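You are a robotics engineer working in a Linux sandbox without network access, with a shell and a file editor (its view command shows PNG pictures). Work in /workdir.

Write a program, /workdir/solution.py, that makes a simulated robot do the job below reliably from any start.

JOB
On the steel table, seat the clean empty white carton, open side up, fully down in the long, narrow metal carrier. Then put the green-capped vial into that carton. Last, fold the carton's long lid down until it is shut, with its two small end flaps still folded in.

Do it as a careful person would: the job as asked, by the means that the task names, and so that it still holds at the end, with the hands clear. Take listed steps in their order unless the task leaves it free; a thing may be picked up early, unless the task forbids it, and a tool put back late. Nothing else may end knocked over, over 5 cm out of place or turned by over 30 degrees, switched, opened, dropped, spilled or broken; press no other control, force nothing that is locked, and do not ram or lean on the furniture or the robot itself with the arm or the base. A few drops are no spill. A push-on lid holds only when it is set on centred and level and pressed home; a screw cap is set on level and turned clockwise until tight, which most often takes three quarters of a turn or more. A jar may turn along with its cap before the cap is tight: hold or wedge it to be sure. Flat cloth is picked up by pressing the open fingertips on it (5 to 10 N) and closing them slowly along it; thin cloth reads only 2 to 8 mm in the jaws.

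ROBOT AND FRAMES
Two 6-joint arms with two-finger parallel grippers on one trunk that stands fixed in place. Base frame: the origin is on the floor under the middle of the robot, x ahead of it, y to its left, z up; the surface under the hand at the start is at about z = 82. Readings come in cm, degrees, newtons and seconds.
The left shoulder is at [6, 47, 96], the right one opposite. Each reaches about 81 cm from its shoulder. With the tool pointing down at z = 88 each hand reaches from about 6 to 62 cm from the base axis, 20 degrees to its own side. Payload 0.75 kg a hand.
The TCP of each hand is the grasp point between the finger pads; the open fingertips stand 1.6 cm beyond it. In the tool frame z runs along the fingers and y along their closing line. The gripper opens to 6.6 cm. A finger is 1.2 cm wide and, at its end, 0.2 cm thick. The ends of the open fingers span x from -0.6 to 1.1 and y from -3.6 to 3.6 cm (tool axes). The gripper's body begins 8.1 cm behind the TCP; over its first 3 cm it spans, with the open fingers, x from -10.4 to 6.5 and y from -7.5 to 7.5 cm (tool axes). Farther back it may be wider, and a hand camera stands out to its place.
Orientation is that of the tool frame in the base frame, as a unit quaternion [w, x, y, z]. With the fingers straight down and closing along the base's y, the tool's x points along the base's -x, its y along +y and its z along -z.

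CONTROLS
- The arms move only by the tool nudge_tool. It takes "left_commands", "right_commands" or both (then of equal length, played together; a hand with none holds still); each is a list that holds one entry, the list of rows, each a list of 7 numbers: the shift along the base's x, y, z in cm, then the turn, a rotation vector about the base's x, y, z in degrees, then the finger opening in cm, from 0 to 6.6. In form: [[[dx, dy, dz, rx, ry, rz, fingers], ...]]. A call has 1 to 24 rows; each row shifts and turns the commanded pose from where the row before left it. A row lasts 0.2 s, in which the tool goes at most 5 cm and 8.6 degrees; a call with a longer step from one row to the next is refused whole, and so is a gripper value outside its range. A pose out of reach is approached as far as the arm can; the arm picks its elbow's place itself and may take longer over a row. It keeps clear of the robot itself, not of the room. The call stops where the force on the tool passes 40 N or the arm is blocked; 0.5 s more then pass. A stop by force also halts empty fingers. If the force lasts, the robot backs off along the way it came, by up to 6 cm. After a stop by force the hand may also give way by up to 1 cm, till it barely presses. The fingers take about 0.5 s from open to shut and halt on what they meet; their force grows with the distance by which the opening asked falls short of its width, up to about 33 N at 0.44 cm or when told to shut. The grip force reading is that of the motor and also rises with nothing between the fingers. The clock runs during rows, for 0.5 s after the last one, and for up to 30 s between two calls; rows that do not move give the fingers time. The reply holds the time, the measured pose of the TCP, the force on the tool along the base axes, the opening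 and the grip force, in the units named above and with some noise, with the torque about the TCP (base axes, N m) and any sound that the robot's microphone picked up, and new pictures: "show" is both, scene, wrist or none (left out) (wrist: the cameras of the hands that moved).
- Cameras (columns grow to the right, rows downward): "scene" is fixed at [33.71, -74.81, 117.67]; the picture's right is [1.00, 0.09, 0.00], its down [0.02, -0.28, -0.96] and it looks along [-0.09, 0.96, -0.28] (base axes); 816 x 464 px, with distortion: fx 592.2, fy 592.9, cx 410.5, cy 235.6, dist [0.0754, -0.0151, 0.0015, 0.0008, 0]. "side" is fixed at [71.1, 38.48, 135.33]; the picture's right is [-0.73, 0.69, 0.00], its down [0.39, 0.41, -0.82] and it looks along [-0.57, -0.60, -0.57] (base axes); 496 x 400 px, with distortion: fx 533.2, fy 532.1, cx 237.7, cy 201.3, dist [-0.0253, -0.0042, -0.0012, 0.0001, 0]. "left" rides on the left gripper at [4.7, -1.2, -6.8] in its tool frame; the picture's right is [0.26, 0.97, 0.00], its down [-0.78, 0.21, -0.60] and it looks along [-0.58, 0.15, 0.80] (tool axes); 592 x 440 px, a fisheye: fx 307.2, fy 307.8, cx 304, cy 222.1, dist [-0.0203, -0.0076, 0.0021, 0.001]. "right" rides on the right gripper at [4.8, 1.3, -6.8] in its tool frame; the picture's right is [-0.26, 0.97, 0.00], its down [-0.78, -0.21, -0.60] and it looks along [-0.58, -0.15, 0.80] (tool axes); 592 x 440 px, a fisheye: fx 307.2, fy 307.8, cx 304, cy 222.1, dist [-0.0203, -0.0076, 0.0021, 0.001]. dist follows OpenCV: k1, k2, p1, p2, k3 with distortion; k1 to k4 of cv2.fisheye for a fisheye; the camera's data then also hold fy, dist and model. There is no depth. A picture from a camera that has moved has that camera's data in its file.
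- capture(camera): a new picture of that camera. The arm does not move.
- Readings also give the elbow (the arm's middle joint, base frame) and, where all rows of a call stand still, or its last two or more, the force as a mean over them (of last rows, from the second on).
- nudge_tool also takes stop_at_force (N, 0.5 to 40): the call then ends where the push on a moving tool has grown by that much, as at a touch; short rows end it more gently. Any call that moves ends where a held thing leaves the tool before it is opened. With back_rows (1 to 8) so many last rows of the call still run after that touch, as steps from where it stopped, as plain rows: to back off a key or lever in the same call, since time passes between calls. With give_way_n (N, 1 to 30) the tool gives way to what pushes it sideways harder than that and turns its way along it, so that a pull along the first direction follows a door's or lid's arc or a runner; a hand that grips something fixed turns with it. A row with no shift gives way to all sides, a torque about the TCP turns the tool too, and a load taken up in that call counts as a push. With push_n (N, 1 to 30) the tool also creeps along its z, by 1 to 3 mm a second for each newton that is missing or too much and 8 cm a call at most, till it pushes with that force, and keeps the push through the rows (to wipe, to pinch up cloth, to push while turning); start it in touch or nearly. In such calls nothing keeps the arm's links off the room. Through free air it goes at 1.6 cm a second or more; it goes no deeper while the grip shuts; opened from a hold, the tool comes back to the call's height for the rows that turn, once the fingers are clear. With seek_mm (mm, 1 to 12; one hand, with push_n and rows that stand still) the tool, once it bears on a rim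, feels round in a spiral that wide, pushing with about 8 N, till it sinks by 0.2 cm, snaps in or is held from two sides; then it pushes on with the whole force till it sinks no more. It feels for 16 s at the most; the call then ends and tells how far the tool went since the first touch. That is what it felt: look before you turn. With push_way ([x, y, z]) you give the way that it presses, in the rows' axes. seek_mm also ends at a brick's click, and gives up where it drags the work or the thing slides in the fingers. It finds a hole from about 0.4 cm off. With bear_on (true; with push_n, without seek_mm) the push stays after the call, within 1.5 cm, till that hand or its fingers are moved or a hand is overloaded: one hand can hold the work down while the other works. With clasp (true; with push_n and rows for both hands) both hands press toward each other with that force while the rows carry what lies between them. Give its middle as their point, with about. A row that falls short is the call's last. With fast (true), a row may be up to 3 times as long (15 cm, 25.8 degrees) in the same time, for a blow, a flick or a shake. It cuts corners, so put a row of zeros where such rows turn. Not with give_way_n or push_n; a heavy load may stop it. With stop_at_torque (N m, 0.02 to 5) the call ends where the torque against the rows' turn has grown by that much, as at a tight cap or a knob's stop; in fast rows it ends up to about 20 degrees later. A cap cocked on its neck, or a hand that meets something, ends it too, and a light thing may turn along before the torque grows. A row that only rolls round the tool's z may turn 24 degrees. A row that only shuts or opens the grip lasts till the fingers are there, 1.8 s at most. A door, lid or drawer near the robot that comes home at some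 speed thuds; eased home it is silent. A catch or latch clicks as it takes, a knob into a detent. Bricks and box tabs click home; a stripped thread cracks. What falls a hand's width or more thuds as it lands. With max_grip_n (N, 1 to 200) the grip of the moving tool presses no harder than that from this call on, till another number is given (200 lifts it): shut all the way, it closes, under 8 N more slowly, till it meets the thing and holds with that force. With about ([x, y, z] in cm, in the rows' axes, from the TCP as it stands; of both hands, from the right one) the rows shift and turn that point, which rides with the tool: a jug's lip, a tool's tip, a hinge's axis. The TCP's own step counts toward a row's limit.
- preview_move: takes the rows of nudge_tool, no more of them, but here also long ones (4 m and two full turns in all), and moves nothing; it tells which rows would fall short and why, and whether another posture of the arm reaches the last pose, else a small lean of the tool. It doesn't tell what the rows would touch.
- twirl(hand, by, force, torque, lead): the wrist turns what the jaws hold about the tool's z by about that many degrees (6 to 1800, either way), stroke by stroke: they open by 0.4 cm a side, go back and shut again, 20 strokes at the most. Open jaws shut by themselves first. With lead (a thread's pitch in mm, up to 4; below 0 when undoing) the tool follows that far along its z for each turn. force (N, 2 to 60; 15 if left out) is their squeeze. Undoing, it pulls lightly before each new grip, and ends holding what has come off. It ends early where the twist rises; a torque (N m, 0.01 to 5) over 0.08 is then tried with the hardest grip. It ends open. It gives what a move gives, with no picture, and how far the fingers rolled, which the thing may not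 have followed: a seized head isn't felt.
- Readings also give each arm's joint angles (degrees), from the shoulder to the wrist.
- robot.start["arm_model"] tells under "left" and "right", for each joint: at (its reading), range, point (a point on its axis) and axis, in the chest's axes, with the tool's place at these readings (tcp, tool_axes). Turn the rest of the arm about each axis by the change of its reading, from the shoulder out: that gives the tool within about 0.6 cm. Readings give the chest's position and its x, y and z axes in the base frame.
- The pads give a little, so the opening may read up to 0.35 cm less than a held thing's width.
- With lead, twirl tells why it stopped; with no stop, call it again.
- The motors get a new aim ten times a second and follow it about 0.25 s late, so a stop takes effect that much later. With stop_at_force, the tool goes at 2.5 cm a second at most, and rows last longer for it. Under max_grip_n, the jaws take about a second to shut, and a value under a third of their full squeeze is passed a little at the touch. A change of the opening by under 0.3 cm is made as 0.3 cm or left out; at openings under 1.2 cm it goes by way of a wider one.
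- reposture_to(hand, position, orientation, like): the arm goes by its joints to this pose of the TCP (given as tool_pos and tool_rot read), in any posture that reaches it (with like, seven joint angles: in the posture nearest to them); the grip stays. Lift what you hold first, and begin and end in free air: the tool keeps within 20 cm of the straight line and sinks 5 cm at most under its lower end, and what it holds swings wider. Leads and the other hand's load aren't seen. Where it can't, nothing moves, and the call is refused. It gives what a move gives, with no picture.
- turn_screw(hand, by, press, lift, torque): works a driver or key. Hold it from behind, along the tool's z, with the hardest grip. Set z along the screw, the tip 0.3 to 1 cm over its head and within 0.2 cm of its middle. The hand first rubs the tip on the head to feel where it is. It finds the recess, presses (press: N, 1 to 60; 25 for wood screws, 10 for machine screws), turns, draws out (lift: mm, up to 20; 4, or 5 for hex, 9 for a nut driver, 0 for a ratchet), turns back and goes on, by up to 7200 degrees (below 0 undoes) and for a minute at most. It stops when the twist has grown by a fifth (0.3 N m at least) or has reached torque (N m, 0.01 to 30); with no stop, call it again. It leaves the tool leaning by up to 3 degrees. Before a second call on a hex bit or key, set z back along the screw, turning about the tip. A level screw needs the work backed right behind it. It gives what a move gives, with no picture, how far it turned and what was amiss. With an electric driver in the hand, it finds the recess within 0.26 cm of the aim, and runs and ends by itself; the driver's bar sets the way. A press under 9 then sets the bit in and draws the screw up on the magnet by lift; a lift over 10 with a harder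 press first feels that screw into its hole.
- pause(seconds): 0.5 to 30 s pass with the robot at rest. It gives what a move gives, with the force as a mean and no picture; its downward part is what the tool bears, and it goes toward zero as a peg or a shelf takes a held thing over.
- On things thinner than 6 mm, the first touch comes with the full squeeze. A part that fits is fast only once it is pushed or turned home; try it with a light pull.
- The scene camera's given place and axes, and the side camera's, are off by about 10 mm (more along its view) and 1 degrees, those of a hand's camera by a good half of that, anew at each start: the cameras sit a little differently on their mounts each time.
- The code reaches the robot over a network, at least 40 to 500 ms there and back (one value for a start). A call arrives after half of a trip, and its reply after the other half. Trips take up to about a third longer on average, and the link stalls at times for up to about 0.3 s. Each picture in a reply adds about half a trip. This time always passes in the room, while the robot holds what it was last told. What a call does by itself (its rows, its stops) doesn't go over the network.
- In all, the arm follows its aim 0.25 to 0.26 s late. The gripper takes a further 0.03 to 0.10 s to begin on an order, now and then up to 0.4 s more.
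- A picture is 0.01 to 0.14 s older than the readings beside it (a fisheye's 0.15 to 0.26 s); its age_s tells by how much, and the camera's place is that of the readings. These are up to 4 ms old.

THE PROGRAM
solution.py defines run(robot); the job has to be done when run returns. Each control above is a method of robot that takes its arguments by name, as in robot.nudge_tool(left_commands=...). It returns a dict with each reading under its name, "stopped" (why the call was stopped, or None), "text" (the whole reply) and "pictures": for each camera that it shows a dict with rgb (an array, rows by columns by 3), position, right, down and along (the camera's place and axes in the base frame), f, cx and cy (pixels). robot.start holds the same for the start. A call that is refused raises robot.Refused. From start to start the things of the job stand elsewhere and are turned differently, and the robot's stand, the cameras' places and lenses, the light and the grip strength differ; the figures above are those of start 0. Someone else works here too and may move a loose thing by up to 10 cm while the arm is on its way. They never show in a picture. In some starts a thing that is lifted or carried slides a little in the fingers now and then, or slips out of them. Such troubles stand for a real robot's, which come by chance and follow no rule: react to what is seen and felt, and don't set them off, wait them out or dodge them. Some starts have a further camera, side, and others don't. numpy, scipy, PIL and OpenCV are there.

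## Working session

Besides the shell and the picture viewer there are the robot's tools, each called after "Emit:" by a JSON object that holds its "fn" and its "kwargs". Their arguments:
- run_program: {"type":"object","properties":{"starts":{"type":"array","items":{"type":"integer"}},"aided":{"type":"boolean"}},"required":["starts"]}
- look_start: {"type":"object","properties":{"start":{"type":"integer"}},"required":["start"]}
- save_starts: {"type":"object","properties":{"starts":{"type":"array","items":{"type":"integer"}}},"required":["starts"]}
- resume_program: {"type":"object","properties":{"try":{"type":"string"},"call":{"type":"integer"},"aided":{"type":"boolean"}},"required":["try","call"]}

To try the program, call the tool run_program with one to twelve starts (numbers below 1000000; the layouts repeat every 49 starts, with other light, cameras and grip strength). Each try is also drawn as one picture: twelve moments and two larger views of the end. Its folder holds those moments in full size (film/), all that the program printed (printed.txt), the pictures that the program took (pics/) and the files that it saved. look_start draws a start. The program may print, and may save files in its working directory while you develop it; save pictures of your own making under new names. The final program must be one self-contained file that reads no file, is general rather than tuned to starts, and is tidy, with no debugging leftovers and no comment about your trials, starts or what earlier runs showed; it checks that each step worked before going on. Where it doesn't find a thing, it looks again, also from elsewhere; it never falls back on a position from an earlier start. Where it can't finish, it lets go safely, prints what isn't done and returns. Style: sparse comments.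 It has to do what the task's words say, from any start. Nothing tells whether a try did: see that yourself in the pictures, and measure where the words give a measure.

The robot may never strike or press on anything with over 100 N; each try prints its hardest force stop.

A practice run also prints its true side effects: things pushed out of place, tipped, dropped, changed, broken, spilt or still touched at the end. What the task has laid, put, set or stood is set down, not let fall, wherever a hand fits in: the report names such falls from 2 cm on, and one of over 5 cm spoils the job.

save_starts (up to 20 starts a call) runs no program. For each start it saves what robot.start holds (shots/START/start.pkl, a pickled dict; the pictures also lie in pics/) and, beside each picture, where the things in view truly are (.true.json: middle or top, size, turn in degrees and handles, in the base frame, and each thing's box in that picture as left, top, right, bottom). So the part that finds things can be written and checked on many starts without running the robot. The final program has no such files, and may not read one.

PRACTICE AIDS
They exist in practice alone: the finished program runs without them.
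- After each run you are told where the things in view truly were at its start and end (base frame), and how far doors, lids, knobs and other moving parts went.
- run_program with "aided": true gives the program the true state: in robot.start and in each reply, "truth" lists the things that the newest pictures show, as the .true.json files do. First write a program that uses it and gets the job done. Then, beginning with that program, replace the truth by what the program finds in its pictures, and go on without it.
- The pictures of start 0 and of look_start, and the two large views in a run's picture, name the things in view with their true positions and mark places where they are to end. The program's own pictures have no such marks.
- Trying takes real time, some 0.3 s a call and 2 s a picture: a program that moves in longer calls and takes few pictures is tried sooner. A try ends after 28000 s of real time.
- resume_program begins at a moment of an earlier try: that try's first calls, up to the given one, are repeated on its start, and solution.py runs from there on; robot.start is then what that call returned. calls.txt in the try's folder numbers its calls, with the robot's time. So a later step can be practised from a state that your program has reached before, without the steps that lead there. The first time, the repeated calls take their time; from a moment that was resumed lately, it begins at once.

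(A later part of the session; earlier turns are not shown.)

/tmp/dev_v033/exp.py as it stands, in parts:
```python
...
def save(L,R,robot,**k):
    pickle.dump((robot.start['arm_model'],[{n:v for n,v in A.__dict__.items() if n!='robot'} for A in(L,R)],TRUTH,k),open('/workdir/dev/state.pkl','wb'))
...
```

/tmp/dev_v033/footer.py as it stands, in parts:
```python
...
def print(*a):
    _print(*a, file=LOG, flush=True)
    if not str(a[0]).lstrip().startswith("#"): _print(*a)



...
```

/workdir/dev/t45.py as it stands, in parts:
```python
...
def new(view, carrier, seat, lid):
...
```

View /tmp/chk156010.png

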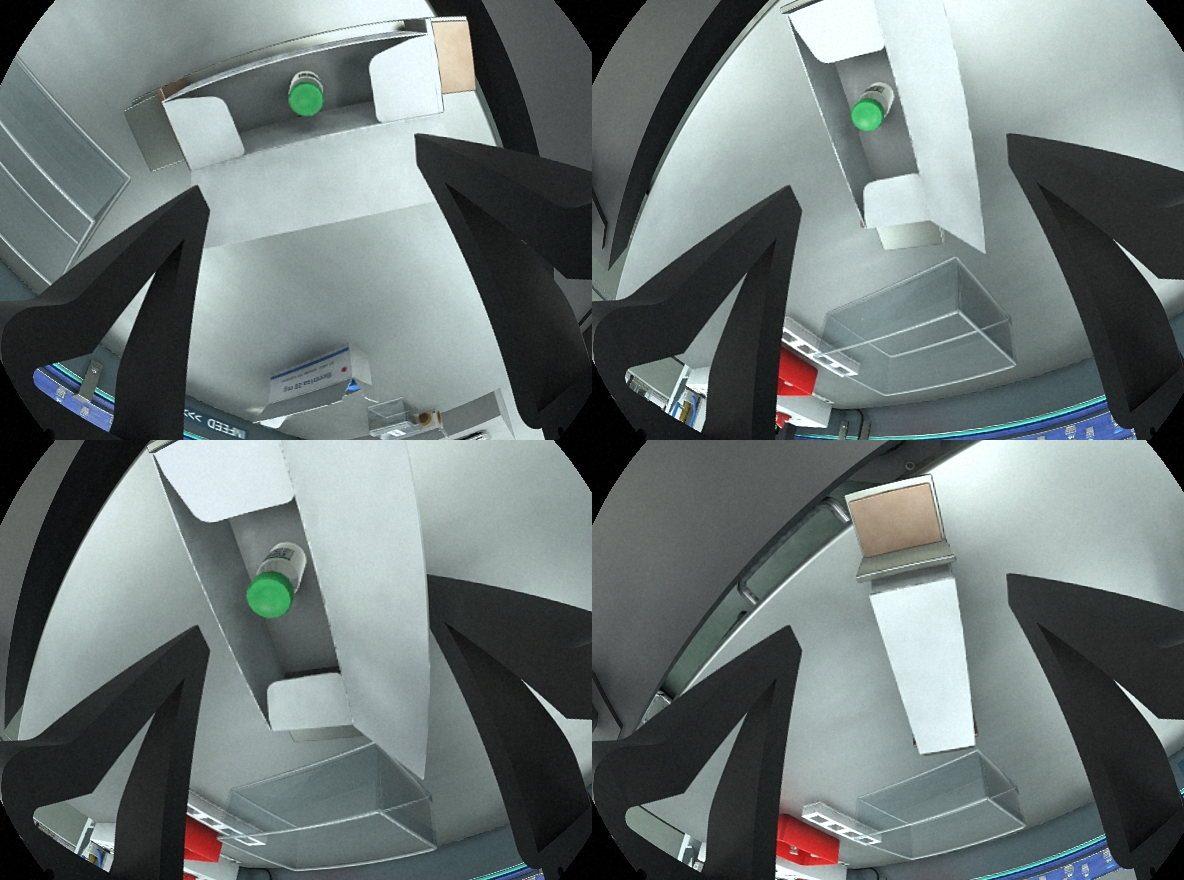

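Emit:
{"fn": "run_program", "kwargs": {"starts": [435400,595841,303591,975473,117889,891151,186801,481773,799572,585443,701732,71275]}}

```text
start 435400: the program ran to its end; ended at 201 s after 142 calls; force stops 0; side effects: none; picture: runs/044_start435400/film.png
truly, at the start (base frame, cm): empty carton middle [27.4, 17.0, 84.0], turned 168.0 degrees; carton carrier top [31.5, -6.9, 82.4], turned -71.0 degrees; green-capped vial middle [22.2, -23.8, 83.7], turned -90.0 degrees; empty carton top [27.4, 17.0, 82.2], turned 168.0 degrees; carton lid middle [24.4, 17.6, 87.6], turned to 130.3 degrees (shut 0.0, open 165.0); carton carrier middle [31.5, -6.9, 83.8], turned -71.0 degrees; sample box lid middle [44.0, 35.0, 86.8], turned to -0.0 degrees (shut 0.0, open 115.0); rear dust flap middle [26.4, 12.6, 86.1], turned to -0.0 degrees (shut 0.0, open 150.0); front dust flap middle [37.8, 12.0, 87.3], turned to 112.0 degrees (shut 0.0, open 150.0); carton lid middle [45.2, 43.2, 87.7], turned to 125.0 degrees (shut 0.0, open 165.0); front dust flap middle [38.8, 46.1, 87.3], turned to 112.0 degrees (shut 0.0, open 150.0); carton lid middle [44.4, 9.5, 87.7], turned to 125.0 degrees (shut 0.0, open 165.0); lidded sample box middle [44.2, 35.0, 84.3], turned -94.0 degrees; packed vial middle [40.0, 11.3, 84.1], turned -75.0 degrees; packed vial middle [39.8, 13.0, 84.1], turned 153.0 degrees; packed vial middle [42.1, 11.5, 84.1], turned -37.0 degrees
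truly, at the end (base frame, cm): empty carton middle [31.3, -6.9, 84.4], turned 109.0 degrees; carton carrier top [31.2, -7.0, 82.4], turned -71.0 degrees; green-capped vial middle [31.2, -7.0, 84.3], turned -42.0 degrees; empty carton top [31.3, -6.9, 82.6], turned 109.0 degrees; carton lid middle [31.3, -6.9, 86.6], turned to -0.0 degrees (shut 0.0, open 165.0); front dust flap middle [38.8, 46.1, 87.3], turned to 112.0 degrees (shut 0.0, open 150.0); sample box lid middle [44.0, 35.0, 86.8], turned to -0.0 degrees (shut 0.0, open 115.0); carton lid middle [45.2, 43.2, 87.7], turned to 125.0 degrees (shut 0.0, open 165.0); lidded sample box middle [44.2, 35.0, 84.3], turned -94.0 degrees; vial rack middle [45.2, -37.5, 82.9], turned -90.0 degrees; oil-stained carton middle [45.2, 46.2, 84.0], turned -90.0 degrees; reject tray middle [45.2, -48.5, 84.2], turned -93.0 degrees; capless vial middle [46.2, -49.8, 84.1], turned -40.0 degrees; capless vial middle [48.2, -46.8, 84.1], turned -90.0 degrees; rear dust flap middle [51.8, 46.1, 87.3], turned to 118.0 degrees (shut 0.0, open 150.0); transparent box middle [45.7, -23.0, 84.7], turned -88.0 degrees
truly, parts that move: carton lid turns from 0 (shut) to 165 (open) degrees: 130.3 at the start, 130.3 to 130.3 on the way, 130.3 at the end; sample box lid turns from 0 (shut) to 115 (open) degrees: -0 at the start, -0 to -0 on the way, -0 at the end; rear dust flap turns from 0 (shut) to 150 (open) degrees: -0 at the start, -0 to 118 on the way, 118 at the end; front dust flap turns from 0 (shut) to 150 (open) degrees: 112 at the start, 112 to 112 on the way, 112 at the end; carton lid turns from 0 (shut) to 165 (open) degrees: 125 at the start, 125 to 125 on the way, 125 at the end; front dust flap turns from 0 (shut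) to 150 (open) degrees: 112 at the start, 112 to 112 on the way, 112 at the end; carton lid turns from 0 (shut) to 165 (open) degrees: 125 at the start, 125 to 125 on the way, 125 at the end; front dust flap turns from 0 (shut) to 150 (open) degrees: -0 at the start, -0 to -0 on the way, -0 at the end
The carton is seated, holds the vial and is shut.

start 595841: the program ran to its end; ended at 268 s after 150 calls; force stops 0; side effects: none; picture: runs/044_start595841/film.png
truly, at the start (base frame, cm): empty carton middle [41.4, 12.5, 84.0], turned -24.0 degrees; carton carrier top [46.0, 1.4, 82.4], turned -89.0 degrees; green-capped vial middle [28.9, -13.8, 83.7], turned -90.0 degrees; empty carton top [41.4, 12.5, 82.2], turned -24.0 degrees; carton lid middle [44.3, 11.2, 87.6], turned to 130.3 degrees (shut 0.0, open 165.0); front dust flap middle [44.5, 22.0, 87.3], turned to 112.0 degrees (shut 0.0, open 150.0); flip-off cap middle [28.9, -13.8, 85.6], turned -90.0 degrees; rear dust flap middle [43.3, 16.6, 86.1], turned to -0.0 degrees (shut 0.0, open 150.0); carton lid middle [51.1, 19.5, 87.7], turned to 125.0 degrees (shut 0.0, open 165.0); packed vial middle [46.5, 23.0, 84.1], turned 153.0 degrees; packed vial middle [46.7, 21.3, 84.1], turned -75.0 degrees; front dust flap middle [39.6, 8.4, 86.1], turned to -0.0 degrees (shut 0.0, open 150.0); packed vial middle [48.6, 23.2, 84.1], turned 81.0 degrees; packed vial middle [48.8, 21.5, 84.1], turned -37.0 degrees; packed vial middle [50.8, 23.3, 84.1], turned 39.0 degrees; packed vial middle [51.0, 21.6, 84.1], turned 126.0 degrees
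truly, at the end (base frame, cm): empty carton middle [46.1, 1.3, 84.4], turned -90.0 degrees; carton carrier top [45.9, 1.4, 82.4], turned -90.0 degrees; empty carton top [46.1, 1.3, 82.6], turned -90.0 degrees; carton lid middle [46.1, 1.3, 86.6], turned to -0.0 degrees (shut 0.0, open 165.0); front dust flap middle [44.5, 22.0, 87.3], turned to 112.0 degrees (shut 0.0, open 150.0); sample box lid middle [50.7, 45.0, 86.8], turned to -0.0 degrees (shut 0.0, open 115.0); front dust flap middle [45.5, 56.1, 87.3], turned to 112.0 degrees (shut 0.0, open 150.0); packed vial middle [46.5, 23.0, 84.1], turned 153.0 degrees; lidded sample box middle [50.9, 45.0, 84.3], turned -94.0 degrees; reject tray middle [51.9, -38.5, 84.2], turned -93.0 degrees; packed vial middle [46.7, 21.3, 84.1], turned -75.0 degrees; carton lid middle [51.9, 53.2, 87.7], turned to 125.0 degrees (shut 0.0, open 165.0); capless vial middle [52.9, -39.8, 84.1], turned -40.0 degrees; packed vial middle [48.6, 23.2, 84.1], turned 81.0 degrees; packed vial middle [48.8, 21.5, 84.1], turned -37.0 degrees; carton lid middle [51.1, 19.5, 87.7], turned to 125.0 degrees (shut 0.0, open 165.0)
truly, parts that move: carton lid turns from 0 (shut) to 165 (open) degrees: 130.3 at the start, 130.3 to 130.3 on the way, 130.3 at the end; front dust flap turns from 0 (shut) to 150 (open) degrees: 112 at the start, 112 to 112 on the way, 112 at the end; rear dust flap turns from 0 (shut) to 150 (open) degrees: -0 at the start, -0 to -0 on the way, -0 at the end; carton lid turns from 0 (shut) to 165 (open) degrees: 125 at the start, 125 to 125 on the way, 125 at the end; front dust flap turns from 0 (shut) to 150 (open) degrees: -0 at the start, -0 to -0 on the way, -0 at the end; carton lid turns from 0 (shut) to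 165 (open) degrees: 130.3 at the start, 130.3 to 131.2 on the way, 131.2 at the end; sample box lid turns from 0 (shut) to 115 (open) degrees: -0 at the start, -0 to -0 on the way, -0 at the end; front dust flap turns from 0 (shut) to 150 (open) degrees: 112 at the start, 112 to 112 on the way, 112 at the end
The carton is seated, holds the vial and is shut.

start 303591: the program ran to its end; ended at 232 s after 149 calls; force stops 0; side effects: none; picture: runs/044_start303591/film.png
truly, at the start (base frame, cm): empty carton middle [34.9, 14.6, 84.0], turned 112.0 degrees; carton carrier top [46.8, 0.5, 82.4], turned -96.0 degrees; green-capped vial middle [38.3, -23.8, 83.7], turned -90.0 degrees; empty carton top [34.9, 14.6, 82.2], turned 112.0 degrees; carton lid middle [33.7, 17.5, 87.6], turned to 130.3 degrees (shut 0.0, open 165.0); front dust flap middle [39.1, 16.3, 86.1], turned to -0.0 degrees (shut 0.0, open 150.0); rear dust flap middle [30.7, 13.0, 86.1], turned to -0.0 degrees (shut 0.0, open 150.0); carton carrier middle [46.8, 0.5, 83.8], turned -96.0 degrees; flip-off cap middle [38.3, -23.8, 85.6], turned -90.0 degrees; front dust flap middle [53.9, 12.0, 87.3], turned to 112.0 degrees (shut 0.0, open 150.0); packed vial middle [55.9, 13.0, 84.1], turned 153.0 degrees; packed vial middle [56.1, 11.3, 84.1], turned -75.0 degrees; sample box lid middle [60.1, 35.0, 86.8], turned to -0.0 degrees (shut 0.0, open 115.0); packed vial middle [58.0, 13.2, 84.1], turned 81.0 degrees; carton lid middle [60.5, 9.5, 87.7], turned to 125.0 degrees (shut 0.0, open 165.0); packed vial middle [58.2, 11.5, 84.1], turned -37.0 degrees
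truly, at the end (base frame, cm): empty carton middle [46.7, 0.3, 84.4], turned 85.0 degrees; carton carrier top [46.6, 0.5, 82.4], turned -96.0 degrees; empty carton top [46.7, 0.3, 82.6], turned 85.0 degrees; carton lid middle [46.7, 0.3, 86.6], turned to -0.0 degrees (shut 0.0, open 165.0); front dust flap middle [54.9, 46.1, 87.3], turned to 112.0 degrees (shut 0.0, open 150.0); start button middle [50.7, -60.5, 88.2], slid to -0.0 (shut 0.0, open 0.4); sample box lid middle [60.1, 35.0, 86.8], turned to -0.0 degrees (shut 0.0, open 115.0); carton lid middle [61.3, 43.2, 87.7], turned to 125.0 degrees (shut 0.0, open 165.0); lidded sample box middle [60.3, 35.0, 84.3], turned -94.0 degrees; tool drawer middle [33.7, -21.8, 70.0], slid to 0.0 (shut 0.0, open 30.0); carton drawer middle [33.7, 21.4, 70.0], slid to 0.0 (shut 0.0, open 30.0); vial rack middle [61.3, -37.5, 82.9], turned -90.0 degrees; oil-stained carton middle [61.3, 46.2, 84.0], turned -90.0 degrees; front dust flap middle [53.9, 12.0, 87.3], turned to 112.0 degrees (shut 0.0, open 150.0); stop button middle [50.7, -67.4, 88.2], slid to -0.0 (shut 0.0, open 0.4); reject tray middle [61.3, -48.5, 84.2], turned -93.0 degrees
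truly, parts that move: carton lid turns from 0 (shut) to 165 (open) degrees: 130.3 at the start, 130.3 to 130.3 on the way, 130.3 at the end; front dust flap turns from 0 (shut) to 150 (open) degrees: -0 at the start, -0 to -0 on the way, -0 at the end; rear dust flap turns from 0 (shut) to 150 (open) degrees: -0 at the start, -0 to -0 on the way, -0 at the end; front dust flap turns from 0 (shut) to 150 (open) degrees: 112 at the start, 112 to 112 on the way, 112 at the end; sample box lid turns from 0 (shut) to 115 (open) degrees: -0 at the start, -0 to -0 on the way, -0 at the end; carton lid turns from 0 (shut) to 165 (open) degrees: 125 at the start, 125 to 125 on the way, 125 at the end; carton lid turns from 0 (shut) to 165 (open) degrees: 130.3 at the start, 130.3 to 131 on the way, 131 at the end; front dust flap turns from 0 (shut) to 150 (open) degrees: 112 at the start, 112 to 112 on the way, 112 at the end
The carton is seated, holds the vial and is shut.

start 975473: the program ran to its end; ended at 194 s after 143 calls; force stops 0; side effects: none; picture: runs/044_start975473/film.png
truly, at the start (base frame, cm): empty carton middle [33.1, 9.0, 84.0], turned -85.0 degrees; carton carrier top [24.5, -5.5, 82.4], turned 8.0 degrees; green-capped vial middle [23.3, -18.8, 83.7], turned -90.0 degrees; empty carton top [33.1, 9.0, 82.2], turned -85.0 degrees; carton lid middle [33.4, 5.9, 87.6], turned to 130.3 degrees (shut 0.0, open 165.0); front dust flap middle [38.9, 17.0, 87.3], turned to 112.0 degrees (shut 0.0, open 150.0); carton lid middle [45.5, 14.5, 87.7], turned to 125.0 degrees (shut 0.0, open 165.0); packed vial middle [40.9, 18.0, 84.1], turned 153.0 degrees; packed vial middle [41.1, 16.3, 84.1], turned -75.0 degrees;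 packed vial middle [43.0, 18.2, 84.1], turned 81.0 degrees; rear dust flap middle [37.6, 9.3, 86.1], turned to -0.0 degrees (shut 0.0, open 150.0); packed vial middle [43.2, 16.5, 84.1], turned -37.0 degrees; packed vial middle [45.2, 18.3, 84.1], turned 39.0 degrees; packed vial middle [45.3, 16.6, 84.1], turned 126.0 degrees; filled carton middle [45.3, 17.5, 84.0], turned -86.0 degrees; rear dust flap middle [51.9, 17.9, 87.3], turned to 118.0 degrees (shut 0.0, open 150.0)
truly, at the end (base frame, cm): empty carton middle [24.7, -5.2, 84.4], turned -172.0 degrees; carton carrier top [24.5, -5.2, 82.4], turned 8.0 degrees; green-capped vial middle [24.9, -5.4, 84.3], turned -119.0 degrees; empty carton top [24.7, -5.2, 82.6], turned -172.0 degrees; carton lid middle [24.7, -5.2, 86.6], turned to -0.0 degrees (shut 0.0, open 165.0); reject tray middle [46.3, -43.5, 84.2], turned -93.0 degrees; vial rack middle [46.3, -32.5, 82.9], turned -90.0 degrees; capless vial middle [47.3, -44.8, 84.1], turned -40.0 degrees; front dust flap middle [38.9, 17.0, 87.3], turned to 112.0 degrees (shut 0.0, open 150.0); capless vial middle [49.3, -41.8, 84.1], turned -90.0 degrees; packed vial middle [40.9, 18.0, 84.1], turned 153.0 degrees; packed vial middle [43.0, 18.2, 84.1], turned 81.0 degrees; start button middle [50.7, -55.5, 88.2], slid to -0.0 (shut 0.0, open 0.4); packed vial middle [41.1, 16.3, 84.1], turned -75.0 degrees; rear dust flap middle [25.2, -9.7, 86.5], turned to -0.0 degrees (shut 0.0, open 150.0); packed vial middle [45.2, 18.3, 84.1], turned 39.0 degrees
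truly, parts that move: carton lid turns from 0 (shut) to 165 (open) degrees: 130.3 at the start, 130.3 to 130.3 on the way, 130.3 at the end; front dust flap turns from 0 (shut) to 150 (open) degrees: 112 at the start, 112 to 112 on the way, 112 at the end; carton lid turns from 0 (shut) to 165 (open) degrees: 125 at the start, 125 to 125 on the way, 125 at the end; rear dust flap turns from 0 (shut) to 150 (open) degrees: -0 at the start, -0 to -0 on the way, -0 at the end; rear dust flap turns from 0 (shut) to 150 (open) degrees: 118 at the start, 118 to 118 on the way, 118 at the end; front dust flap turns from 0 (shut) to 150 (open) degrees: 112 at the start, 112 to 112 on the way, 112 at the end; rear dust flap turns from 0 (shut) to 150 (open) degrees: -0 at the start, -0 to -0 on the way, -0 at the end; front dust flap turns from 0 (shut) to 150 (open) degrees: -0 at the start, -0 to -0 on the way, -0 at the end
The carton is seated, holds the vial and is shut.

start 117889: the program ran to its end; ended at 219 s after 143 calls; force stops 0; side effects: none; picture: runs/044_start117889/film.png
truly, at the start (base frame, cm): empty carton middle [30.1, 12.6, 84.0], turned -83.0 degrees; carton carrier top [30.0, -12.2, 82.4], turned 169.0 degrees; green-capped vial middle [22.0, -18.8, 83.7], turned -90.0 degrees; empty carton top [30.1, 12.6, 82.2], turned -83.0 degrees; carton lid middle [30.5, 9.5, 87.6], turned to 130.3 degrees (shut 0.0, open 165.0); front dust flap middle [37.6, 17.0, 87.3], turned to 112.0 degrees (shut 0.0, open 150.0); carton carrier middle [30.0, -12.2, 83.8], turned 169.0 degrees; rear dust flap middle [34.6, 13.1, 86.1], turned to -0.0 degrees (shut 0.0, open 150.0); front dust flap middle [25.6, 12.0, 86.1], turned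 to -0.0 degrees (shut 0.0, open 150.0); flip-off cap middle [22.0, -18.8, 85.6], turned -90.0 degrees; carton lid middle [44.2, 14.5, 87.7], turned to 125.0 degrees (shut 0.0, open 165.0); packed vial middle [39.6, 18.0, 84.1], turned 153.0 degrees; packed vial middle [39.8, 16.3, 84.1], turned -75.0 degrees; packed vial middle [41.7, 18.2, 84.1], turned 81.0 degrees; packed vial middle [41.9, 16.5, 84.1], turned -37.0 degrees; packed vial middle [43.9, 18.3, 84.1], turned 39.0 degrees
truly, at the end (base frame, cm): empty carton middle [30.2, -11.9, 84.4], turned 170.0 degrees; carton carrier top [30.1, -11.9, 82.4], turned 169.0 degrees; green-capped vial middle [30.0, -11.9, 84.3], turned -147.0 degrees; empty carton top [30.2, -11.9, 82.6], turned 170.0 degrees; carton lid middle [30.2, -11.9, 86.6], turned to -0.0 degrees (shut 0.0, open 165.0); sample box lid middle [43.8, 40.0, 86.8], turned to -0.0 degrees (shut 0.0, open 115.0); front dust flap middle [38.6, 51.1, 87.3], turned to 112.0 degrees (shut 0.0, open 150.0); carton lid middle [45.0, 48.2, 87.7], turned to 125.0 degrees (shut 0.0, open 165.0); lidded sample box middle [44.0, 40.0, 84.3], turned -94.0 degrees; reject tray middle [45.0, -43.5, 84.2], turned -93.0 degrees; front dust flap middle [37.6, 17.0, 87.3], turned to 112.0 degrees (shut 0.0, open 150.0); capless vial middle [46.0, -44.8, 84.1], turned -40.0 degrees; vial rack middle [45.0, -32.5, 82.9], turned -90.0 degrees; rear dust flap middle [29.3, -16.3, 86.5], turned to -0.0 degrees (shut 0.0, open 150.0); capless vial middle [48.0, -41.8, 84.1], turned -90.0 degrees; oil-stained carton middle [45.0, 51.2, 84.0], turned -90.0 degrees
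truly, parts that move: carton lid turns from 0 (shut) to 165 (open) degrees: 130.3 at the start, 130.3 to 130.3 on the way, 130.3 at the end; front dust flap turns from 0 (shut) to 150 (open) degrees: 112 at the start, 112 to 112 on the way, 112 at the end; rear dust flap turns from 0 (shut) to 150 (open) degrees: -0 at the start, -0 to -0 on the way, -0 at the end; front dust flap turns from 0 (shut) to 150 (open) degrees: -0 at the start, -0 to -0 on the way, -0 at the end; carton lid turns from 0 (shut) to 165 (open) degrees: 125 at the start, 125 to 125 on the way, 125 at the end; sample box lid turns from 0 (shut) to 115 (open) degrees: -0 at the start, -0 to -0 on the way, -0 at the end; front dust flap turns from 0 (shut) to 150 (open) degrees: 112 at the start, 112 to 112 on the way, 112 at the end; carton lid turns from 0 (shut) to 165 (open) degrees: 125 at the start, 125 to 125 on the way, 125 at the end
The carton is seated, holds the vial and is shut.

start 891151: the program ran to its end; ended at 247 s after 135 calls; force stops 0; side effects: none; picture: runs/044_start891151/film.png
truly, at the start (base frame, cm): empty carton middle [31.8, 6.4, 84.0], turned -41.0 degrees; carton carrier top [43.3, -7.1, 82.4], turned 71.0 degrees; green-capped vial middle [30.7, -23.8, 83.7], turned -90.0 degrees; empty carton top [31.8, 6.4, 82.2], turned -41.0 degrees; carton lid middle [34.1, 4.3, 87.6], turned to 130.3 degrees (shut 0.0, open 165.0); rear dust flap middle [34.8, 9.7, 86.1], turned to -0.0 degrees (shut 0.0, open 150.0); front dust flap middle [28.9, 3.0, 86.1], turned to -0.0 degrees (shut 0.0, open 150.0); flip-off cap middle [30.7, -23.8, 85.6], turned -90.0 degrees; front dust flap middle [46.3, 12.0, 87.3], turned to 112.0 degrees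 (shut 0.0, open 150.0); carton carrier middle [43.3, -7.1, 83.8], turned 71.0 degrees; packed vial middle [48.3, 13.0, 84.1], turned 153.0 degrees; packed vial middle [48.5, 11.3, 84.1], turned -75.0 degrees; carton lid middle [52.9, 9.5, 87.7], turned to 125.0 degrees (shut 0.0, open 165.0); packed vial middle [50.4, 13.2, 84.1], turned 81.0 degrees; packed vial middle [50.6, 11.5, 84.1], turned -37.0 degrees; packed vial middle [52.6, 13.3, 84.1], turned 39.0 degrees
truly, at the end (base frame, cm): empty carton middle [43.3, -7.2, 84.4], turned -109.0 degrees; carton carrier top [43.1, -7.0, 82.4], turned 71.0 degrees; green-capped vial middle [43.4, -6.8, 84.3], turned -79.0 degrees; empty carton top [43.3, -7.2, 82.6], turned -109.0 degrees; carton lid middle [43.3, -7.2, 86.6], turned to -0.0 degrees (shut 0.0, open 165.0); sample box lid middle [52.5, 35.0, 86.8], turned to -0.0 degrees (shut 0.0, open 115.0); carton lid middle [53.7, 43.2, 87.7], turned to 125.0 degrees (shut 0.0, open 165.0); lidded sample box middle [52.7, 35.0, 84.3], turned -94.0 degrees; oil-stained carton middle [53.7, 46.2, 84.0], turned -90.0 degrees; vial rack middle [53.7, -37.5, 82.9], turned -90.0 degrees; reject tray middle [53.7, -48.5, 84.2], turned -93.0 degrees; start button middle [50.7, -60.5, 88.2], slid to -0.0 (shut 0.0, open 0.4); capless vial middle [54.7, -49.8, 84.1], turned -40.0 degrees; front dust flap middle [46.3, 12.0, 87.3], turned to 112.0 degrees (shut 0.0, open 150.0); kitchen scale tare button middle [37.4, 69.5, 87.9], slid to -0.0 (shut 0.0, open 0.2); capless vial middle [56.7, -46.8, 84.1], turned -90.0 degrees
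truly, parts that move: carton lid turns from 0 (shut) to 165 (open) degrees: 130.3 at the start, 130.3 to 130.3 on the way, 130.3 at the end; rear dust flap turns from 0 (shut) to 150 (open) degrees: -0 at the start, -0 to -0 on the way, -0 at the end; front dust flap turns from 0 (shut) to 150 (open) degrees: -0 at the start, -0 to -0 on the way, -0 at the end; front dust flap turns from 0 (shut) to 150 (open) degrees: 112 at the start, 112 to 112 on the way, 112 at the end; carton lid turns from 0 (shut) to 165 (open) degrees: 125 at the start, 125 to 125 on the way, 125 at the end; sample box lid turns from 0 (shut) to 115 (open) degrees: -0 at the start, -0 to -0 on the way, -0 at the end; carton lid turns from 0 (shut) to 165 (open) degrees: 125 at the start, 125 to 125 on the way, 125 at the end; kitchen scale tare button slides from 0 (shut) to 2 (open) mm: -0 at the start, -0 to -0 on the way, -0 at the end
The carton is seated, holds the vial and is shut.

start 186801: the program ran to its end; ended at 232 s after 146 calls; force stops 0; side effects: none; picture: runs/044_start186801/film.png
truly, at the start (base frame, cm): empty carton middle [34.0, 10.6, 84.0], turned 29.0 degrees; carton carrier top [43.9, -0.4, 82.4], turned -90.0 degrees; green-capped vial middle [38.2, -18.8, 83.7], turned -90.0 degrees; empty carton top [34.0, 10.6, 82.2], turned 29.0 degrees; carton lid middle [36.7, 12.1, 87.6], turned to 130.3 degrees (shut 0.0, open 165.0); flip-off cap middle [38.2, -18.8, 85.6], turned -90.0 degrees; rear dust flap middle [31.9, 14.6, 86.1], turned to -0.0 degrees (shut 0.0, open 150.0); front dust flap middle [36.2, 6.7, 86.1], turned to -0.0 degrees (shut 0.0, open 150.0); carton carrier middle [43.9, -0.4, 83.8], turned -90.0 degrees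; front dust flap middle [53.8, 17.0, 87.3], turned to 112.0 degrees (shut 0.0, open 150.0); tool drawer middle [33.7, -16.8, 70.0], slid to 0.0 (shut 0.0, open 30.0); transparent box middle [61.7, -18.0, 84.7], turned -88.0 degrees; packed vial middle [55.8, 18.0, 84.1], turned 153.0 degrees; packed vial middle [56.0, 16.3, 84.1], turned -75.0 degrees; carton lid middle [60.4, 14.5, 87.7], turned to 125.0 degrees (shut 0.0, open 165.0); packed vial middle [57.9, 18.2, 84.1], turned 81.0 degrees
truly, at the end (base frame, cm): empty carton middle [43.8, -0.4, 84.4], turned 91.0 degrees; carton carrier top [43.8, -0.5, 82.4], turned -90.0 degrees; green-capped vial middle [43.6, -1.0, 84.3], turned -47.0 degrees; empty carton top [43.8, -0.4, 82.6], turned 91.0 degrees; carton lid middle [43.8, -0.4, 86.6], turned to -0.0 degrees (shut 0.0, open 165.0); start button middle [50.7, -55.5, 88.2], slid to -0.0 (shut 0.0, open 0.4); front dust flap middle [54.8, 51.1, 87.3], turned to 112.0 degrees (shut 0.0, open 150.0); sample box lid middle [60.0, 40.0, 86.8], turned to -0.0 degrees (shut 0.0, open 115.0); stop button middle [50.7, -62.4, 88.2], slid to -0.0 (shut 0.0, open 0.4); front dust flap middle [53.8, 17.0, 87.3], turned to 112.0 degrees (shut 0.0, open 150.0); carton lid middle [61.2, 48.2, 87.7], turned to 125.0 degrees (shut 0.0, open 165.0); lidded sample box middle [60.2, 40.0, 84.3], turned -94.0 degrees; power switch middle [58.7, -55.5, 88.8], turned to 90.0 degrees (shut 0.0, open 90.0); packed vial middle [55.8, 18.0, 84.1], turned 153.0 degrees; reject tray middle [61.2, -43.5, 84.2], turned -93.0 degrees; vial rack middle [61.2, -32.5, 82.9], turned -90.0 degrees
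truly, parts that move: carton lid turns from 0 (shut) to 165 (open) degrees: 130.3 at the start, 130.3 to 130.3 on the way, 130.3 at the end; rear dust flap turns from 0 (shut) to 150 (open) degrees: -0 at the start, -0 to -0 on the way, -0 at the end; front dust flap turns from 0 (shut) to 150 (open) degrees: -0 at the start, -0 to -0 on the way, -0 at the end; front dust flap turns from 0 (shut) to 150 (open) degrees: 112 at the start, 112 to 112 on the way, 112 at the end; tool drawer slides from 0 (shut) to 300 (open) mm: 0 at the start, 0 to 0 on the way, 0 at the end; carton lid turns from 0 (shut) to 165 (open) degrees: 125 at the start, 125 to 125 on the way, 125 at the end; front dust flap turns from 0 (shut) to 150 (open) degrees: 112 at the start, 112 to 112 on the way, 112 at the end; sample box lid turns from 0 (shut) to 115 (open) degrees: -0 at the start, -0 to -0 on the way, -0 at the end
The carton is seated, holds the vial and is shut.

start 481773: the program ran to its end; ended at 190 s after 141 calls; force stops 0; side effects: none; picture: runs/044_start481773/film.png
truly, at the start (base frame, cm): empty carton middle [30.8, 15.4, 84.0], turned -134.0 degrees; carton carrier top [38.6, -4.1, 82.4], turned 9.0 degrees; green-capped vial middle [27.3, -13.8, 83.7], turned -90.0 degrees; empty carton top [30.8, 15.4, 82.2], turned -134.0 degrees; carton lid middle [28.6, 13.2, 87.6], turned to 130.3 degrees (shut 0.0, open 165.0); flip-off cap middle [27.3, -13.8, 85.6], turned -90.0 degrees; rear dust flap middle [34.0, 12.2, 86.1], turned to -0.0 degrees (shut 0.0, open 150.0); carton carrier middle [38.6, -4.1, 83.8], turned 9.0 degrees; front dust flap middle [27.5, 18.5, 86.1], turned to -0.0 degrees (shut 0.0, open 150.0); front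 dust flap middle [42.9, 22.0, 87.3], turned to 112.0 degrees (shut 0.0, open 150.0); transparent box middle [50.8, -13.0, 84.7], turned -88.0 degrees; carton lid middle [49.5, 19.5, 87.7], turned to 125.0 degrees (shut 0.0, open 165.0); packed vial middle [44.9, 23.0, 84.1], turned 153.0 degrees; packed vial middle [45.1, 21.3, 84.1], turned -75.0 degrees; packed vial middle [47.0, 23.2, 84.1], turned 81.0 degrees; packed vial middle [47.2, 21.5, 84.1], turned -37.0 degrees
truly, at the end (base frame, cm): empty carton middle [38.6, -3.9, 84.4], turned -171.0 degrees; carton carrier top [38.6, -3.9, 82.4], turned 10.0 degrees; green-capped vial middle [38.8, -3.9, 84.3], turned -126.0 degrees; empty carton top [38.6, -3.9, 82.6], turned -171.0 degrees; carton lid middle [38.6, -3.9, 86.6], turned to -0.0 degrees (shut 0.0, open 165.0); front dust flap middle [42.9, 22.0, 87.3], turned to 112.0 degrees (shut 0.0, open 150.0); sample box lid middle [49.1, 45.0, 86.8], turned to -0.0 degrees (shut 0.0, open 115.0); front dust flap middle [43.9, 56.1, 87.3], turned to 112.0 degrees (shut 0.0, open 150.0); packed vial middle [44.9, 23.0, 84.1], turned 153.0 degrees; lidded sample box middle [49.3, 45.0, 84.3], turned -94.0 degrees; reject tray middle [50.3, -38.5, 84.2], turned -93.0 degrees; capless vial middle [51.3, -39.8, 84.1], turned -40.0 degrees; packed vial middle [45.1, 21.3, 84.1], turned -75.0 degrees; carton lid middle [50.3, 53.2, 87.7], turned to 125.0 degrees (shut 0.0, open 165.0); packed vial middle [47.0, 23.2, 84.1], turned 81.0 degrees; packed vial middle [47.2, 21.5, 84.1], turned -37.0 degrees
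truly, parts that move: carton lid turns from 0 (shut) to 165 (open) degrees: 130.3 at the start, 130.3 to 130.3 on the way, 130.3 at the end; rear dust flap turns from 0 (shut) to 150 (open) degrees: -0 at the start, -0 to -0 on the way, -0 at the end; front dust flap turns from 0 (shut) to 150 (open) degrees: -0 at the start, -0 to -0 on the way, -0 at the end; front dust flap turns from 0 (shut) to 150 (open) degrees: 112 at the start, 112 to 112 on the way, 112 at the end; carton lid turns from 0 (shut) to 165 (open) degrees: 125 at the start, 125 to 125 on the way, 125 at the end; sample box lid turns from 0 (shut) to 115 (open) degrees: -0 at the start, -0 to -0 on the way, -0 at the end; front dust flap turns from 0 (shut) to 150 (open) degrees: 112 at the start, 112 to 112 on the way, 112 at the end; carton lid turns from 0 (shut) to 165 (open) degrees: 125 at the start, 125 to 125 on the way, 125 at the end
The carton is seated, holds the vial and is shut.

start 799572: the program ran to its end; ended at 257 s after 166 calls; force stops 0; side effects: none; picture: runs/044_start799572/film.png
truly, at the start (base frame, cm): empty carton middle [37.2, 5.7, 84.0], turned -125.0 degrees; carton carrier top [30.5, -9.0, 82.4], turned 102.0 degrees; green-capped vial middle [24.9, -18.8, 83.7], turned -90.0 degrees; empty carton top [37.2, 5.7, 82.2], turned -125.0 degrees; carton lid middle [35.4, 3.2, 87.6], turned to 130.3 degrees (shut 0.0, open 165.0); front dust flap middle [40.5, 17.0, 87.3], turned to 112.0 degrees (shut 0.0, open 150.0); front dust flap middle [33.5, 8.3, 86.1], turned to -0.0 degrees (shut 0.0, open 150.0); carton lid middle [47.1, 14.5, 87.7], turned to 125.0 degrees (shut 0.0, open 165.0); flip-off cap middle [24.9, -18.8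, 85.6], turned -90.0 degrees; packed vial middle [42.7, 16.3, 84.1], turned -75.0 degrees; packed vial middle [42.5, 18.0, 84.1], turned 153.0 degrees; rear dust flap middle [40.8, 3.1, 86.1], turned to -0.0 degrees (shut 0.0, open 150.0); packed vial middle [44.8, 16.5, 84.1], turned -37.0 degrees; packed vial middle [44.6, 18.2, 84.1], turned 81.0 degrees; carton carrier middle [30.5, -9.0, 83.8], turned 102.0 degrees; packed vial middle [46.9, 16.6, 84.1], turned 126.0 degrees
truly, at the end (base frame, cm): empty carton middle [30.7, -9.0, 84.4], turned 102.0 degrees; carton carrier top [30.5, -9.0, 82.4], turned 101.0 degrees; green-capped vial middle [30.7, -8.9, 84.3], turned -50.0 degrees; empty carton top [30.7, -9.0, 82.6], turned 102.0 degrees; carton lid middle [30.7, -9.0, 86.6], turned to -0.0 degrees (shut 0.0, open 165.0); front dust flap middle [41.5, 51.1, 87.3], turned to 112.0 degrees (shut 0.0, open 150.0); sample box lid middle [46.7, 40.0, 86.8], turned to -0.0 degrees (shut 0.0, open 115.0); carton lid middle [47.9, 48.2, 87.7], turned to 125.0 degrees (shut 0.0, open 165.0); lidded sample box middle [46.9, 40.0, 84.3], turned -94.0 degrees; reject tray middle [47.9, -43.5, 84.2], turned -93.0 degrees; front dust flap middle [40.5, 17.0, 87.3], turned to 112.0 degrees (shut 0.0, open 150.0); capless vial middle [48.9, -44.8, 84.1], turned -40.0 degrees; vial rack middle [47.9, -32.5, 82.9], turned -90.0 degrees; capless vial middle [50.9, -41.8, 84.1], turned -90.0 degrees; oil-stained carton middle [47.9, 51.2, 84.0], turned -90.0 degrees; packed vial middle [42.5, 18.0, 84.1], turned 153.0 degrees
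truly, parts that move: carton lid turns from 0 (shut) to 165 (open) degrees: 130.3 at the start, 130.3 to 130.3 on the way, 130.3 at the end; front dust flap turns from 0 (shut) to 150 (open) degrees: 112 at the start, 112 to 112 on the way, 112 at the end; front dust flap turns from 0 (shut) to 150 (open) degrees: -0 at the start, -0 to -0 on the way, -0 at the end; carton lid turns from 0 (shut) to 165 (open) degrees: 125 at the start, 125 to 125 on the way, 125 at the end; rear dust flap turns from 0 (shut) to 150 (open) degrees: -0 at the start, -0 to -0 on the way, -0 at the end; front dust flap turns from 0 (shut) to 150 (open) degrees: 112 at the start, 112 to 112 on the way, 112 at the end; sample box lid turns from 0 (shut) to 115 (open) degrees: -0 at the start, -0 to -0 on the way, -0 at the end; carton lid turns from 0 (shut) to 165 (open) degrees: 125 at the start, 125 to 125 on the way, 125 at the end
The carton is seated, holds the vial and is shut.

start 585443: the program ran to its end; ended at 237 s after 178 calls; force stops 0; side effects: none; picture: runs/044_start585443/film.png
truly, at the start (base frame, cm): empty carton middle [34.3, 11.6, 84.0], turned 0.0 degrees; carton carrier top [48.5, 8.2, 82.4], turned -8.0 degrees; green-capped vial middle [37.9, -18.8, 83.7], turned -90.0 degrees; empty carton top [34.3, 11.6, 82.2], turned 0.0 degrees; carton lid middle [37.4, 11.6, 87.6], turned to 130.3 degrees (shut 0.0, open 165.0); front dust flap middle [34.4, 7.1, 86.1], turned to -0.0 degrees (shut 0.0, open 150.0); flip-off cap middle [37.9, -18.8, 85.6], turned -90.0 degrees; rear dust flap middle [34.3, 16.1, 86.1], turned to -0.0 degrees (shut 0.0, open 150.0); carton carrier middle [48.5, 8.2, 83.8], turned -8.0 degrees; front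 dust flap middle [53.5, 17.0, 87.3], turned to 112.0 degrees (shut 0.0, open 150.0); tool drawer middle [33.7, -16.8, 70.0], slid to 0.0 (shut 0.0, open 30.0); packed vial middle [55.5, 18.0, 84.1], turned 153.0 degrees; packed vial middle [55.7, 16.3, 84.1], turned -75.0 degrees; packed vial middle [57.6, 18.2, 84.1], turned 81.0 degrees; carton lid middle [60.1, 14.5, 87.7], turned to 125.0 degrees (shut 0.0, open 165.0); packed vial middle [57.8, 16.5, 84.1], turned -37.0 degrees
truly, at the end (base frame, cm): empty carton middle [48.5, 8.4, 84.4], turned -10.0 degrees; carton carrier top [48.6, 8.4, 82.4], turned -8.0 degrees; green-capped vial middle [48.2, 8.3, 84.3], turned -29.0 degrees; empty carton top [48.5, 8.4, 82.6], turned -10.0 degrees; carton lid middle [48.5, 8.4, 86.6], turned to -0.0 degrees (shut 0.0, open 165.0); start button middle [50.7, -55.5, 88.2], slid to -0.0 (shut 0.0, open 0.4); front dust flap middle [54.5, 51.1, 87.3], turned to 112.0 degrees (shut 0.0, open 150.0); sample box lid middle [59.7, 40.0, 86.8], turned to -0.0 degrees (shut 0.0, open 115.0); stop button middle [50.7, -62.4, 88.2], slid to -0.0 (shut 0.0, open 0.4); front dust flap middle [53.5, 17.0, 87.3], turned to 112.0 degrees (shut 0.0, open 150.0); rear dust flap middle [49.3, 12.8, 86.5], turned to -0.0 degrees (shut 0.0, open 150.0); carton drawer middle [33.7, 26.4, 70.0], slid to 0.0 (shut 0.0, open 30.0); power switch middle [58.7, -55.5, 88.8], turned to 90.0 degrees (shut 0.0, open 90.0); carton lid middle [60.9, 48.2, 87.7], turned to 125.0 degrees (shut 0.0, open 165.0); lidded sample box middle [59.9, 40.0, 84.3], turned -94.0 degrees; reject tray middle [60.9, -43.5, 84.2], turned -93.0 degrees
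truly, parts that move: carton lid turns from 0 (shut) to 165 (open) degrees: 130.3 at the start, 130.3 to 130.3 on the way, 130.3 at the end; front dust flap turns from 0 (shut) to 150 (open) degrees: -0 at the start, -0 to -0 on the way, -0 at the end; rear dust flap turns from 0 (shut) to 150 (open) degrees: -0 at the start, -0 to -0 on the way, -0 at the end; front dust flap turns from 0 (shut) to 150 (open) degrees: 112 at the start, 112 to 112 on the way, 112 at the end; tool drawer slides from 0 (shut) to 300 (open) mm: 0 at the start, 0 to 0 on the way, 0 at the end; carton lid turns from 0 (shut) to 165 (open) degrees: 125 at the start, 125 to 125 on the way, 125 at the end; sample box lid turns from 0 (shut) to 115 (open) degrees: -0 at the start, -0 to -0 on the way, -0 at the end; carton drawer slides from 0 (shut) to 300 (open) mm: 0 at the start, 0 to 0 on the way, 0 at the end
The carton is seated, holds the vial and is shut.

start 701732: the program ran to its end; ended at 191 s after 140 calls; force stops 0; side effects: none; picture: runs/044_start701732/film.png
truly, at the start (base frame, cm): empty carton middle [37.2, 13.8, 84.0], turned -115.0 degrees; carton carrier top [37.2, -3.7, 82.4], turned -131.0 degrees; green-capped vial middle [39.4, -18.8, 83.7], turned -90.0 degrees; empty carton top [37.2, 13.8, 82.2], turned -115.0 degrees; carton lid middle [35.9, 11.0, 87.6], turned to 130.3 degrees (shut 0.0, open 165.0); carton carrier middle [37.2, -3.7, 83.8], turned -131.0 degrees; front dust flap middle [33.1, 15.6, 86.1], turned to -0.0 degrees (shut 0.0, open 150.0); rear dust flap middle [41.3, 11.9, 86.1], turned to -0.0 degrees (shut 0.0, open 150.0); flip-off cap middle [39.4, -18.8, 85.6], turned -90.0 degrees; front dust flap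 middle [55.0, 17.0, 87.3], turned to 112.0 degrees (shut 0.0, open 150.0); carton lid middle [61.6, 14.5, 87.7], turned to 125.0 degrees (shut 0.0, open 165.0); packed vial middle [59.1, 18.2, 84.1], turned 81.0 degrees; packed vial middle [59.3, 16.5, 84.1], turned -37.0 degrees; packed vial middle [61.3, 18.3, 84.1], turned 39.0 degrees; packed vial middle [61.4, 16.6, 84.1], turned 126.0 degrees; filled carton middle [61.4, 17.5, 84.0], turned -86.0 degrees
truly, at the end (base frame, cm): empty carton middle [37.1, -3.8, 84.4], turned -132.0 degrees; carton carrier top [37.1, -3.6, 82.4], turned -131.0 degrees; green-capped vial middle [37.1, -3.7, 84.3], turned -90.0 degrees; empty carton top [37.1, -3.8, 82.6], turned -132.0 degrees; carton lid middle [37.1, -3.8, 86.6], turned to -0.0 degrees (shut 0.0, open 165.0); sample box lid middle [61.2, 40.0, 86.8], turned to -0.0 degrees (shut 0.0, open 115.0); rear dust flap middle [40.4, -6.8, 86.5], turned to -0.0 degrees (shut 0.0, open 150.0); front dust flap middle [55.0, 17.0, 87.3], turned to 112.0 degrees (shut 0.0, open 150.0); carton lid middle [62.4, 48.2, 87.7], turned to 125.0 degrees (shut 0.0, open 165.0); lidded sample box middle [61.4, 40.0, 84.3], turned -94.0 degrees; flip-off cap middle [37.1, -3.7, 86.2], turned -90.0 degrees; carton drawer middle [43.7, 26.4, 70.0], slid to 0.0 (shut 0.0, open 30.0); start button middle [60.7, -55.5, 88.2], slid to -0.0 (shut 0.0, open 0.4); front dust flap middle [33.7, -0.8, 86.5], turned to -0.0 degrees (shut 0.0, open 150.0); reject tray middle [62.4, -43.5, 84.2], turned -93.0 degrees; vial rack middle [62.4, -32.5, 82.9], turned -90.0 degrees
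truly, parts that move: carton lid turns from 0 (shut) to 165 (open) degrees: 130.3 at the start, 130.3 to 130.3 on the way, 130.3 at the end; front dust flap turns from 0 (shut) to 150 (open) degrees: -0 at the start, -0 to -0 on the way, -0 at the end; rear dust flap turns from 0 (shut) to 150 (open) degrees: -0 at the start, -0 to -0 on the way, -0 at the end; front dust flap turns from 0 (shut) to 150 (open) degrees: 112 at the start, 112 to 112 on the way, 112 at the end; carton lid turns from 0 (shut) to 165 (open) degrees: 125 at the start, 125 to 125 on the way, 125 at the end; tool drawer slides from 0 (shut) to 300 (open) mm: 0 at the start, 0 to 0 on the way, 0 at the end; front dust flap turns from 0 (shut) to 150 (open) degrees: 112 at the start, 112 to 112 on the way, 112 at the end; sample box lid turns from 0 (shut) to 115 (open) degrees: -0 at the start, -0 to -0 on the way, -0 at the end
The carton is seated, holds the vial and is shut.

start 71275: the program ran to its end; ended at 212 s after 143 calls; force stops 0; side effects: none; picture: runs/044_start71275/film.png
truly, at the start (base frame, cm): empty carton middle [35.0, 18.8, 84.0], turned -169.0 degrees; carton carrier top [26.3, -5.9, 82.4], turned 154.0 degrees; green-capped vial middle [25.2, -18.8, 83.7], turned -90.0 degrees; empty carton top [35.0, 18.8, 82.2], turned -169.0 degrees; carton lid middle [31.9, 18.2, 87.6], turned to 130.3 degrees (shut 0.0, open 165.0); carton carrier middle [26.3, -5.9, 83.8], turned 154.0 degrees; flip-off cap middle [25.2, -18.8, 85.6], turned -90.0 degrees; front dust flap middle [34.1, 23.2, 86.1], turned to -0.0 degrees (shut 0.0, open 150.0); front dust flap middle [40.8, 17.0, 87.3], turned to 112.0 degrees (shut 0.0, open 150.0); rear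 dust flap middle [35.8, 14.4, 86.1], turned to -0.0 degrees (shut 0.0, open 150.0); carton lid middle [47.4, 14.5, 87.7], turned to 125.0 degrees (shut 0.0, open 165.0); packed vial middle [42.8, 18.0, 84.1], turned 153.0 degrees; packed vial middle [43.0, 16.3, 84.1], turned -75.0 degrees; packed vial middle [44.9, 18.2, 84.1], turned 81.0 degrees; packed vial middle [45.1, 16.5, 84.1], turned -37.0 degrees; packed vial middle [47.1, 18.3, 84.1], turned 39.0 degrees
truly, at the end (base frame, cm): empty carton middle [26.6, -5.8, 84.4], turned 155.0 degrees; carton carrier top [26.3, -5.9, 82.4], turned 154.0 degrees; green-capped vial middle [26.5, -6.0, 84.3], turned -160.0 degrees; empty carton top [26.6, -5.8, 82.6], turned 155.0 degrees; carton lid middle [26.6, -5.8, 86.6], turned to -0.0 degrees (shut 0.0, open 165.0); front dust flap middle [41.8, 51.1, 87.3], turned to 112.0 degrees (shut 0.0, open 150.0); sample box lid middle [47.0, 40.0, 86.8], turned to -0.0 degrees (shut 0.0, open 115.0); carton lid middle [48.2, 48.2, 87.7], turned to 125.0 degrees (shut 0.0, open 165.0); lidded sample box middle [47.2, 40.0, 84.3], turned -94.0 degrees; front dust flap middle [40.8, 17.0, 87.3], turned to 112.0 degrees (shut 0.0, open 150.0); reject tray middle [48.2, -43.5, 84.2], turned -93.0 degrees; capless vial middle [49.2, -44.8, 84.1], turned -40.0 degrees; vial rack middle [48.2, -32.5, 82.9], turned -90.0 degrees; capless vial middle [51.2, -41.8, 84.1], turned -90.0 degrees; oil-stained carton middle [48.2, 51.2, 84.0], turned -90.0 degrees; packed vial middle [42.8, 18.0, 84.1], turned 153.0 degrees
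truly, parts that move: carton lid turns from 0 (shut) to 165 (open) degrees: 130.3 at the start, 130.3 to 130.3 on the way, 130.3 at the end; front dust flap turns from 0 (shut) to 150 (open) degrees: -0 at the start, -0 to -0 on the way, -0 at the end; front dust flap turns from 0 (shut) to 150 (open) degrees: 112 at the start, 112 to 112 on the way, 112 at the end; rear dust flap turns from 0 (shut) to 150 (open) degrees: -0 at the start, -0 to -0 on the way, -0 at the end; carton lid turns from 0 (shut) to 165 (open) degrees: 125 at the start, 125 to 125 on the way, 125 at the end; sample box lid turns from 0 (shut) to 115 (open) degrees: -0 at the start, -0 to -0 on the way, -0 at the end; front dust flap turns from 0 (shut) to 150 (open) degrees: 112 at the start, 112 to 112 on the way, 112 at the end; carton lid turns from 0 (shut) to 165 (open) degrees: 125 at the start, 125 to 125 on the way, 125 at the end
The carton is seated, holds the vial and is shut.
```

```bash
cd /workdir; python - <<'E'
from PIL import Image, ImageDraw
import glob
rows=[]
for s in (435400,595841,303591):
    fs=[f for f in sorted(glob.glob(f'runs/044_start{s}/pics/*.png')) if 'left' in f or 'right' in f]
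    print(s,[f.split('/')[-1] for f in fs[-5:]])
    rows.append((s,[fs[-3],fs[-2],fs[-1]]))
w,h=474,352
o=Image.new('RGB',(3*w,3*h))
for r,(s,fs) in enumerate(rows):
    for c,f in enumerate(fs):
        m=Image.open(f).convert('RGB').resize((w,h),Image.LANCZOS)
        ImageDraw.Draw(m).text((4,4),f"{s} {f.split('/')[-1]}",fill=(255,255,0))
        o.paste(m,(c*w,r*h))
o.save('/tmp/chk044.png')
E
```

```text
435400 ['131_right.png', '137_right.png', '140_right.png', '144_right.png', '166_right.png']
595841 ['135_left.png', '141_left.png', '145_left.png', '148_left.png', '176_left.png']
303591 ['131_right.png', '140_left.png', '143_left.png', '147_left.png', '174_left.png']
```

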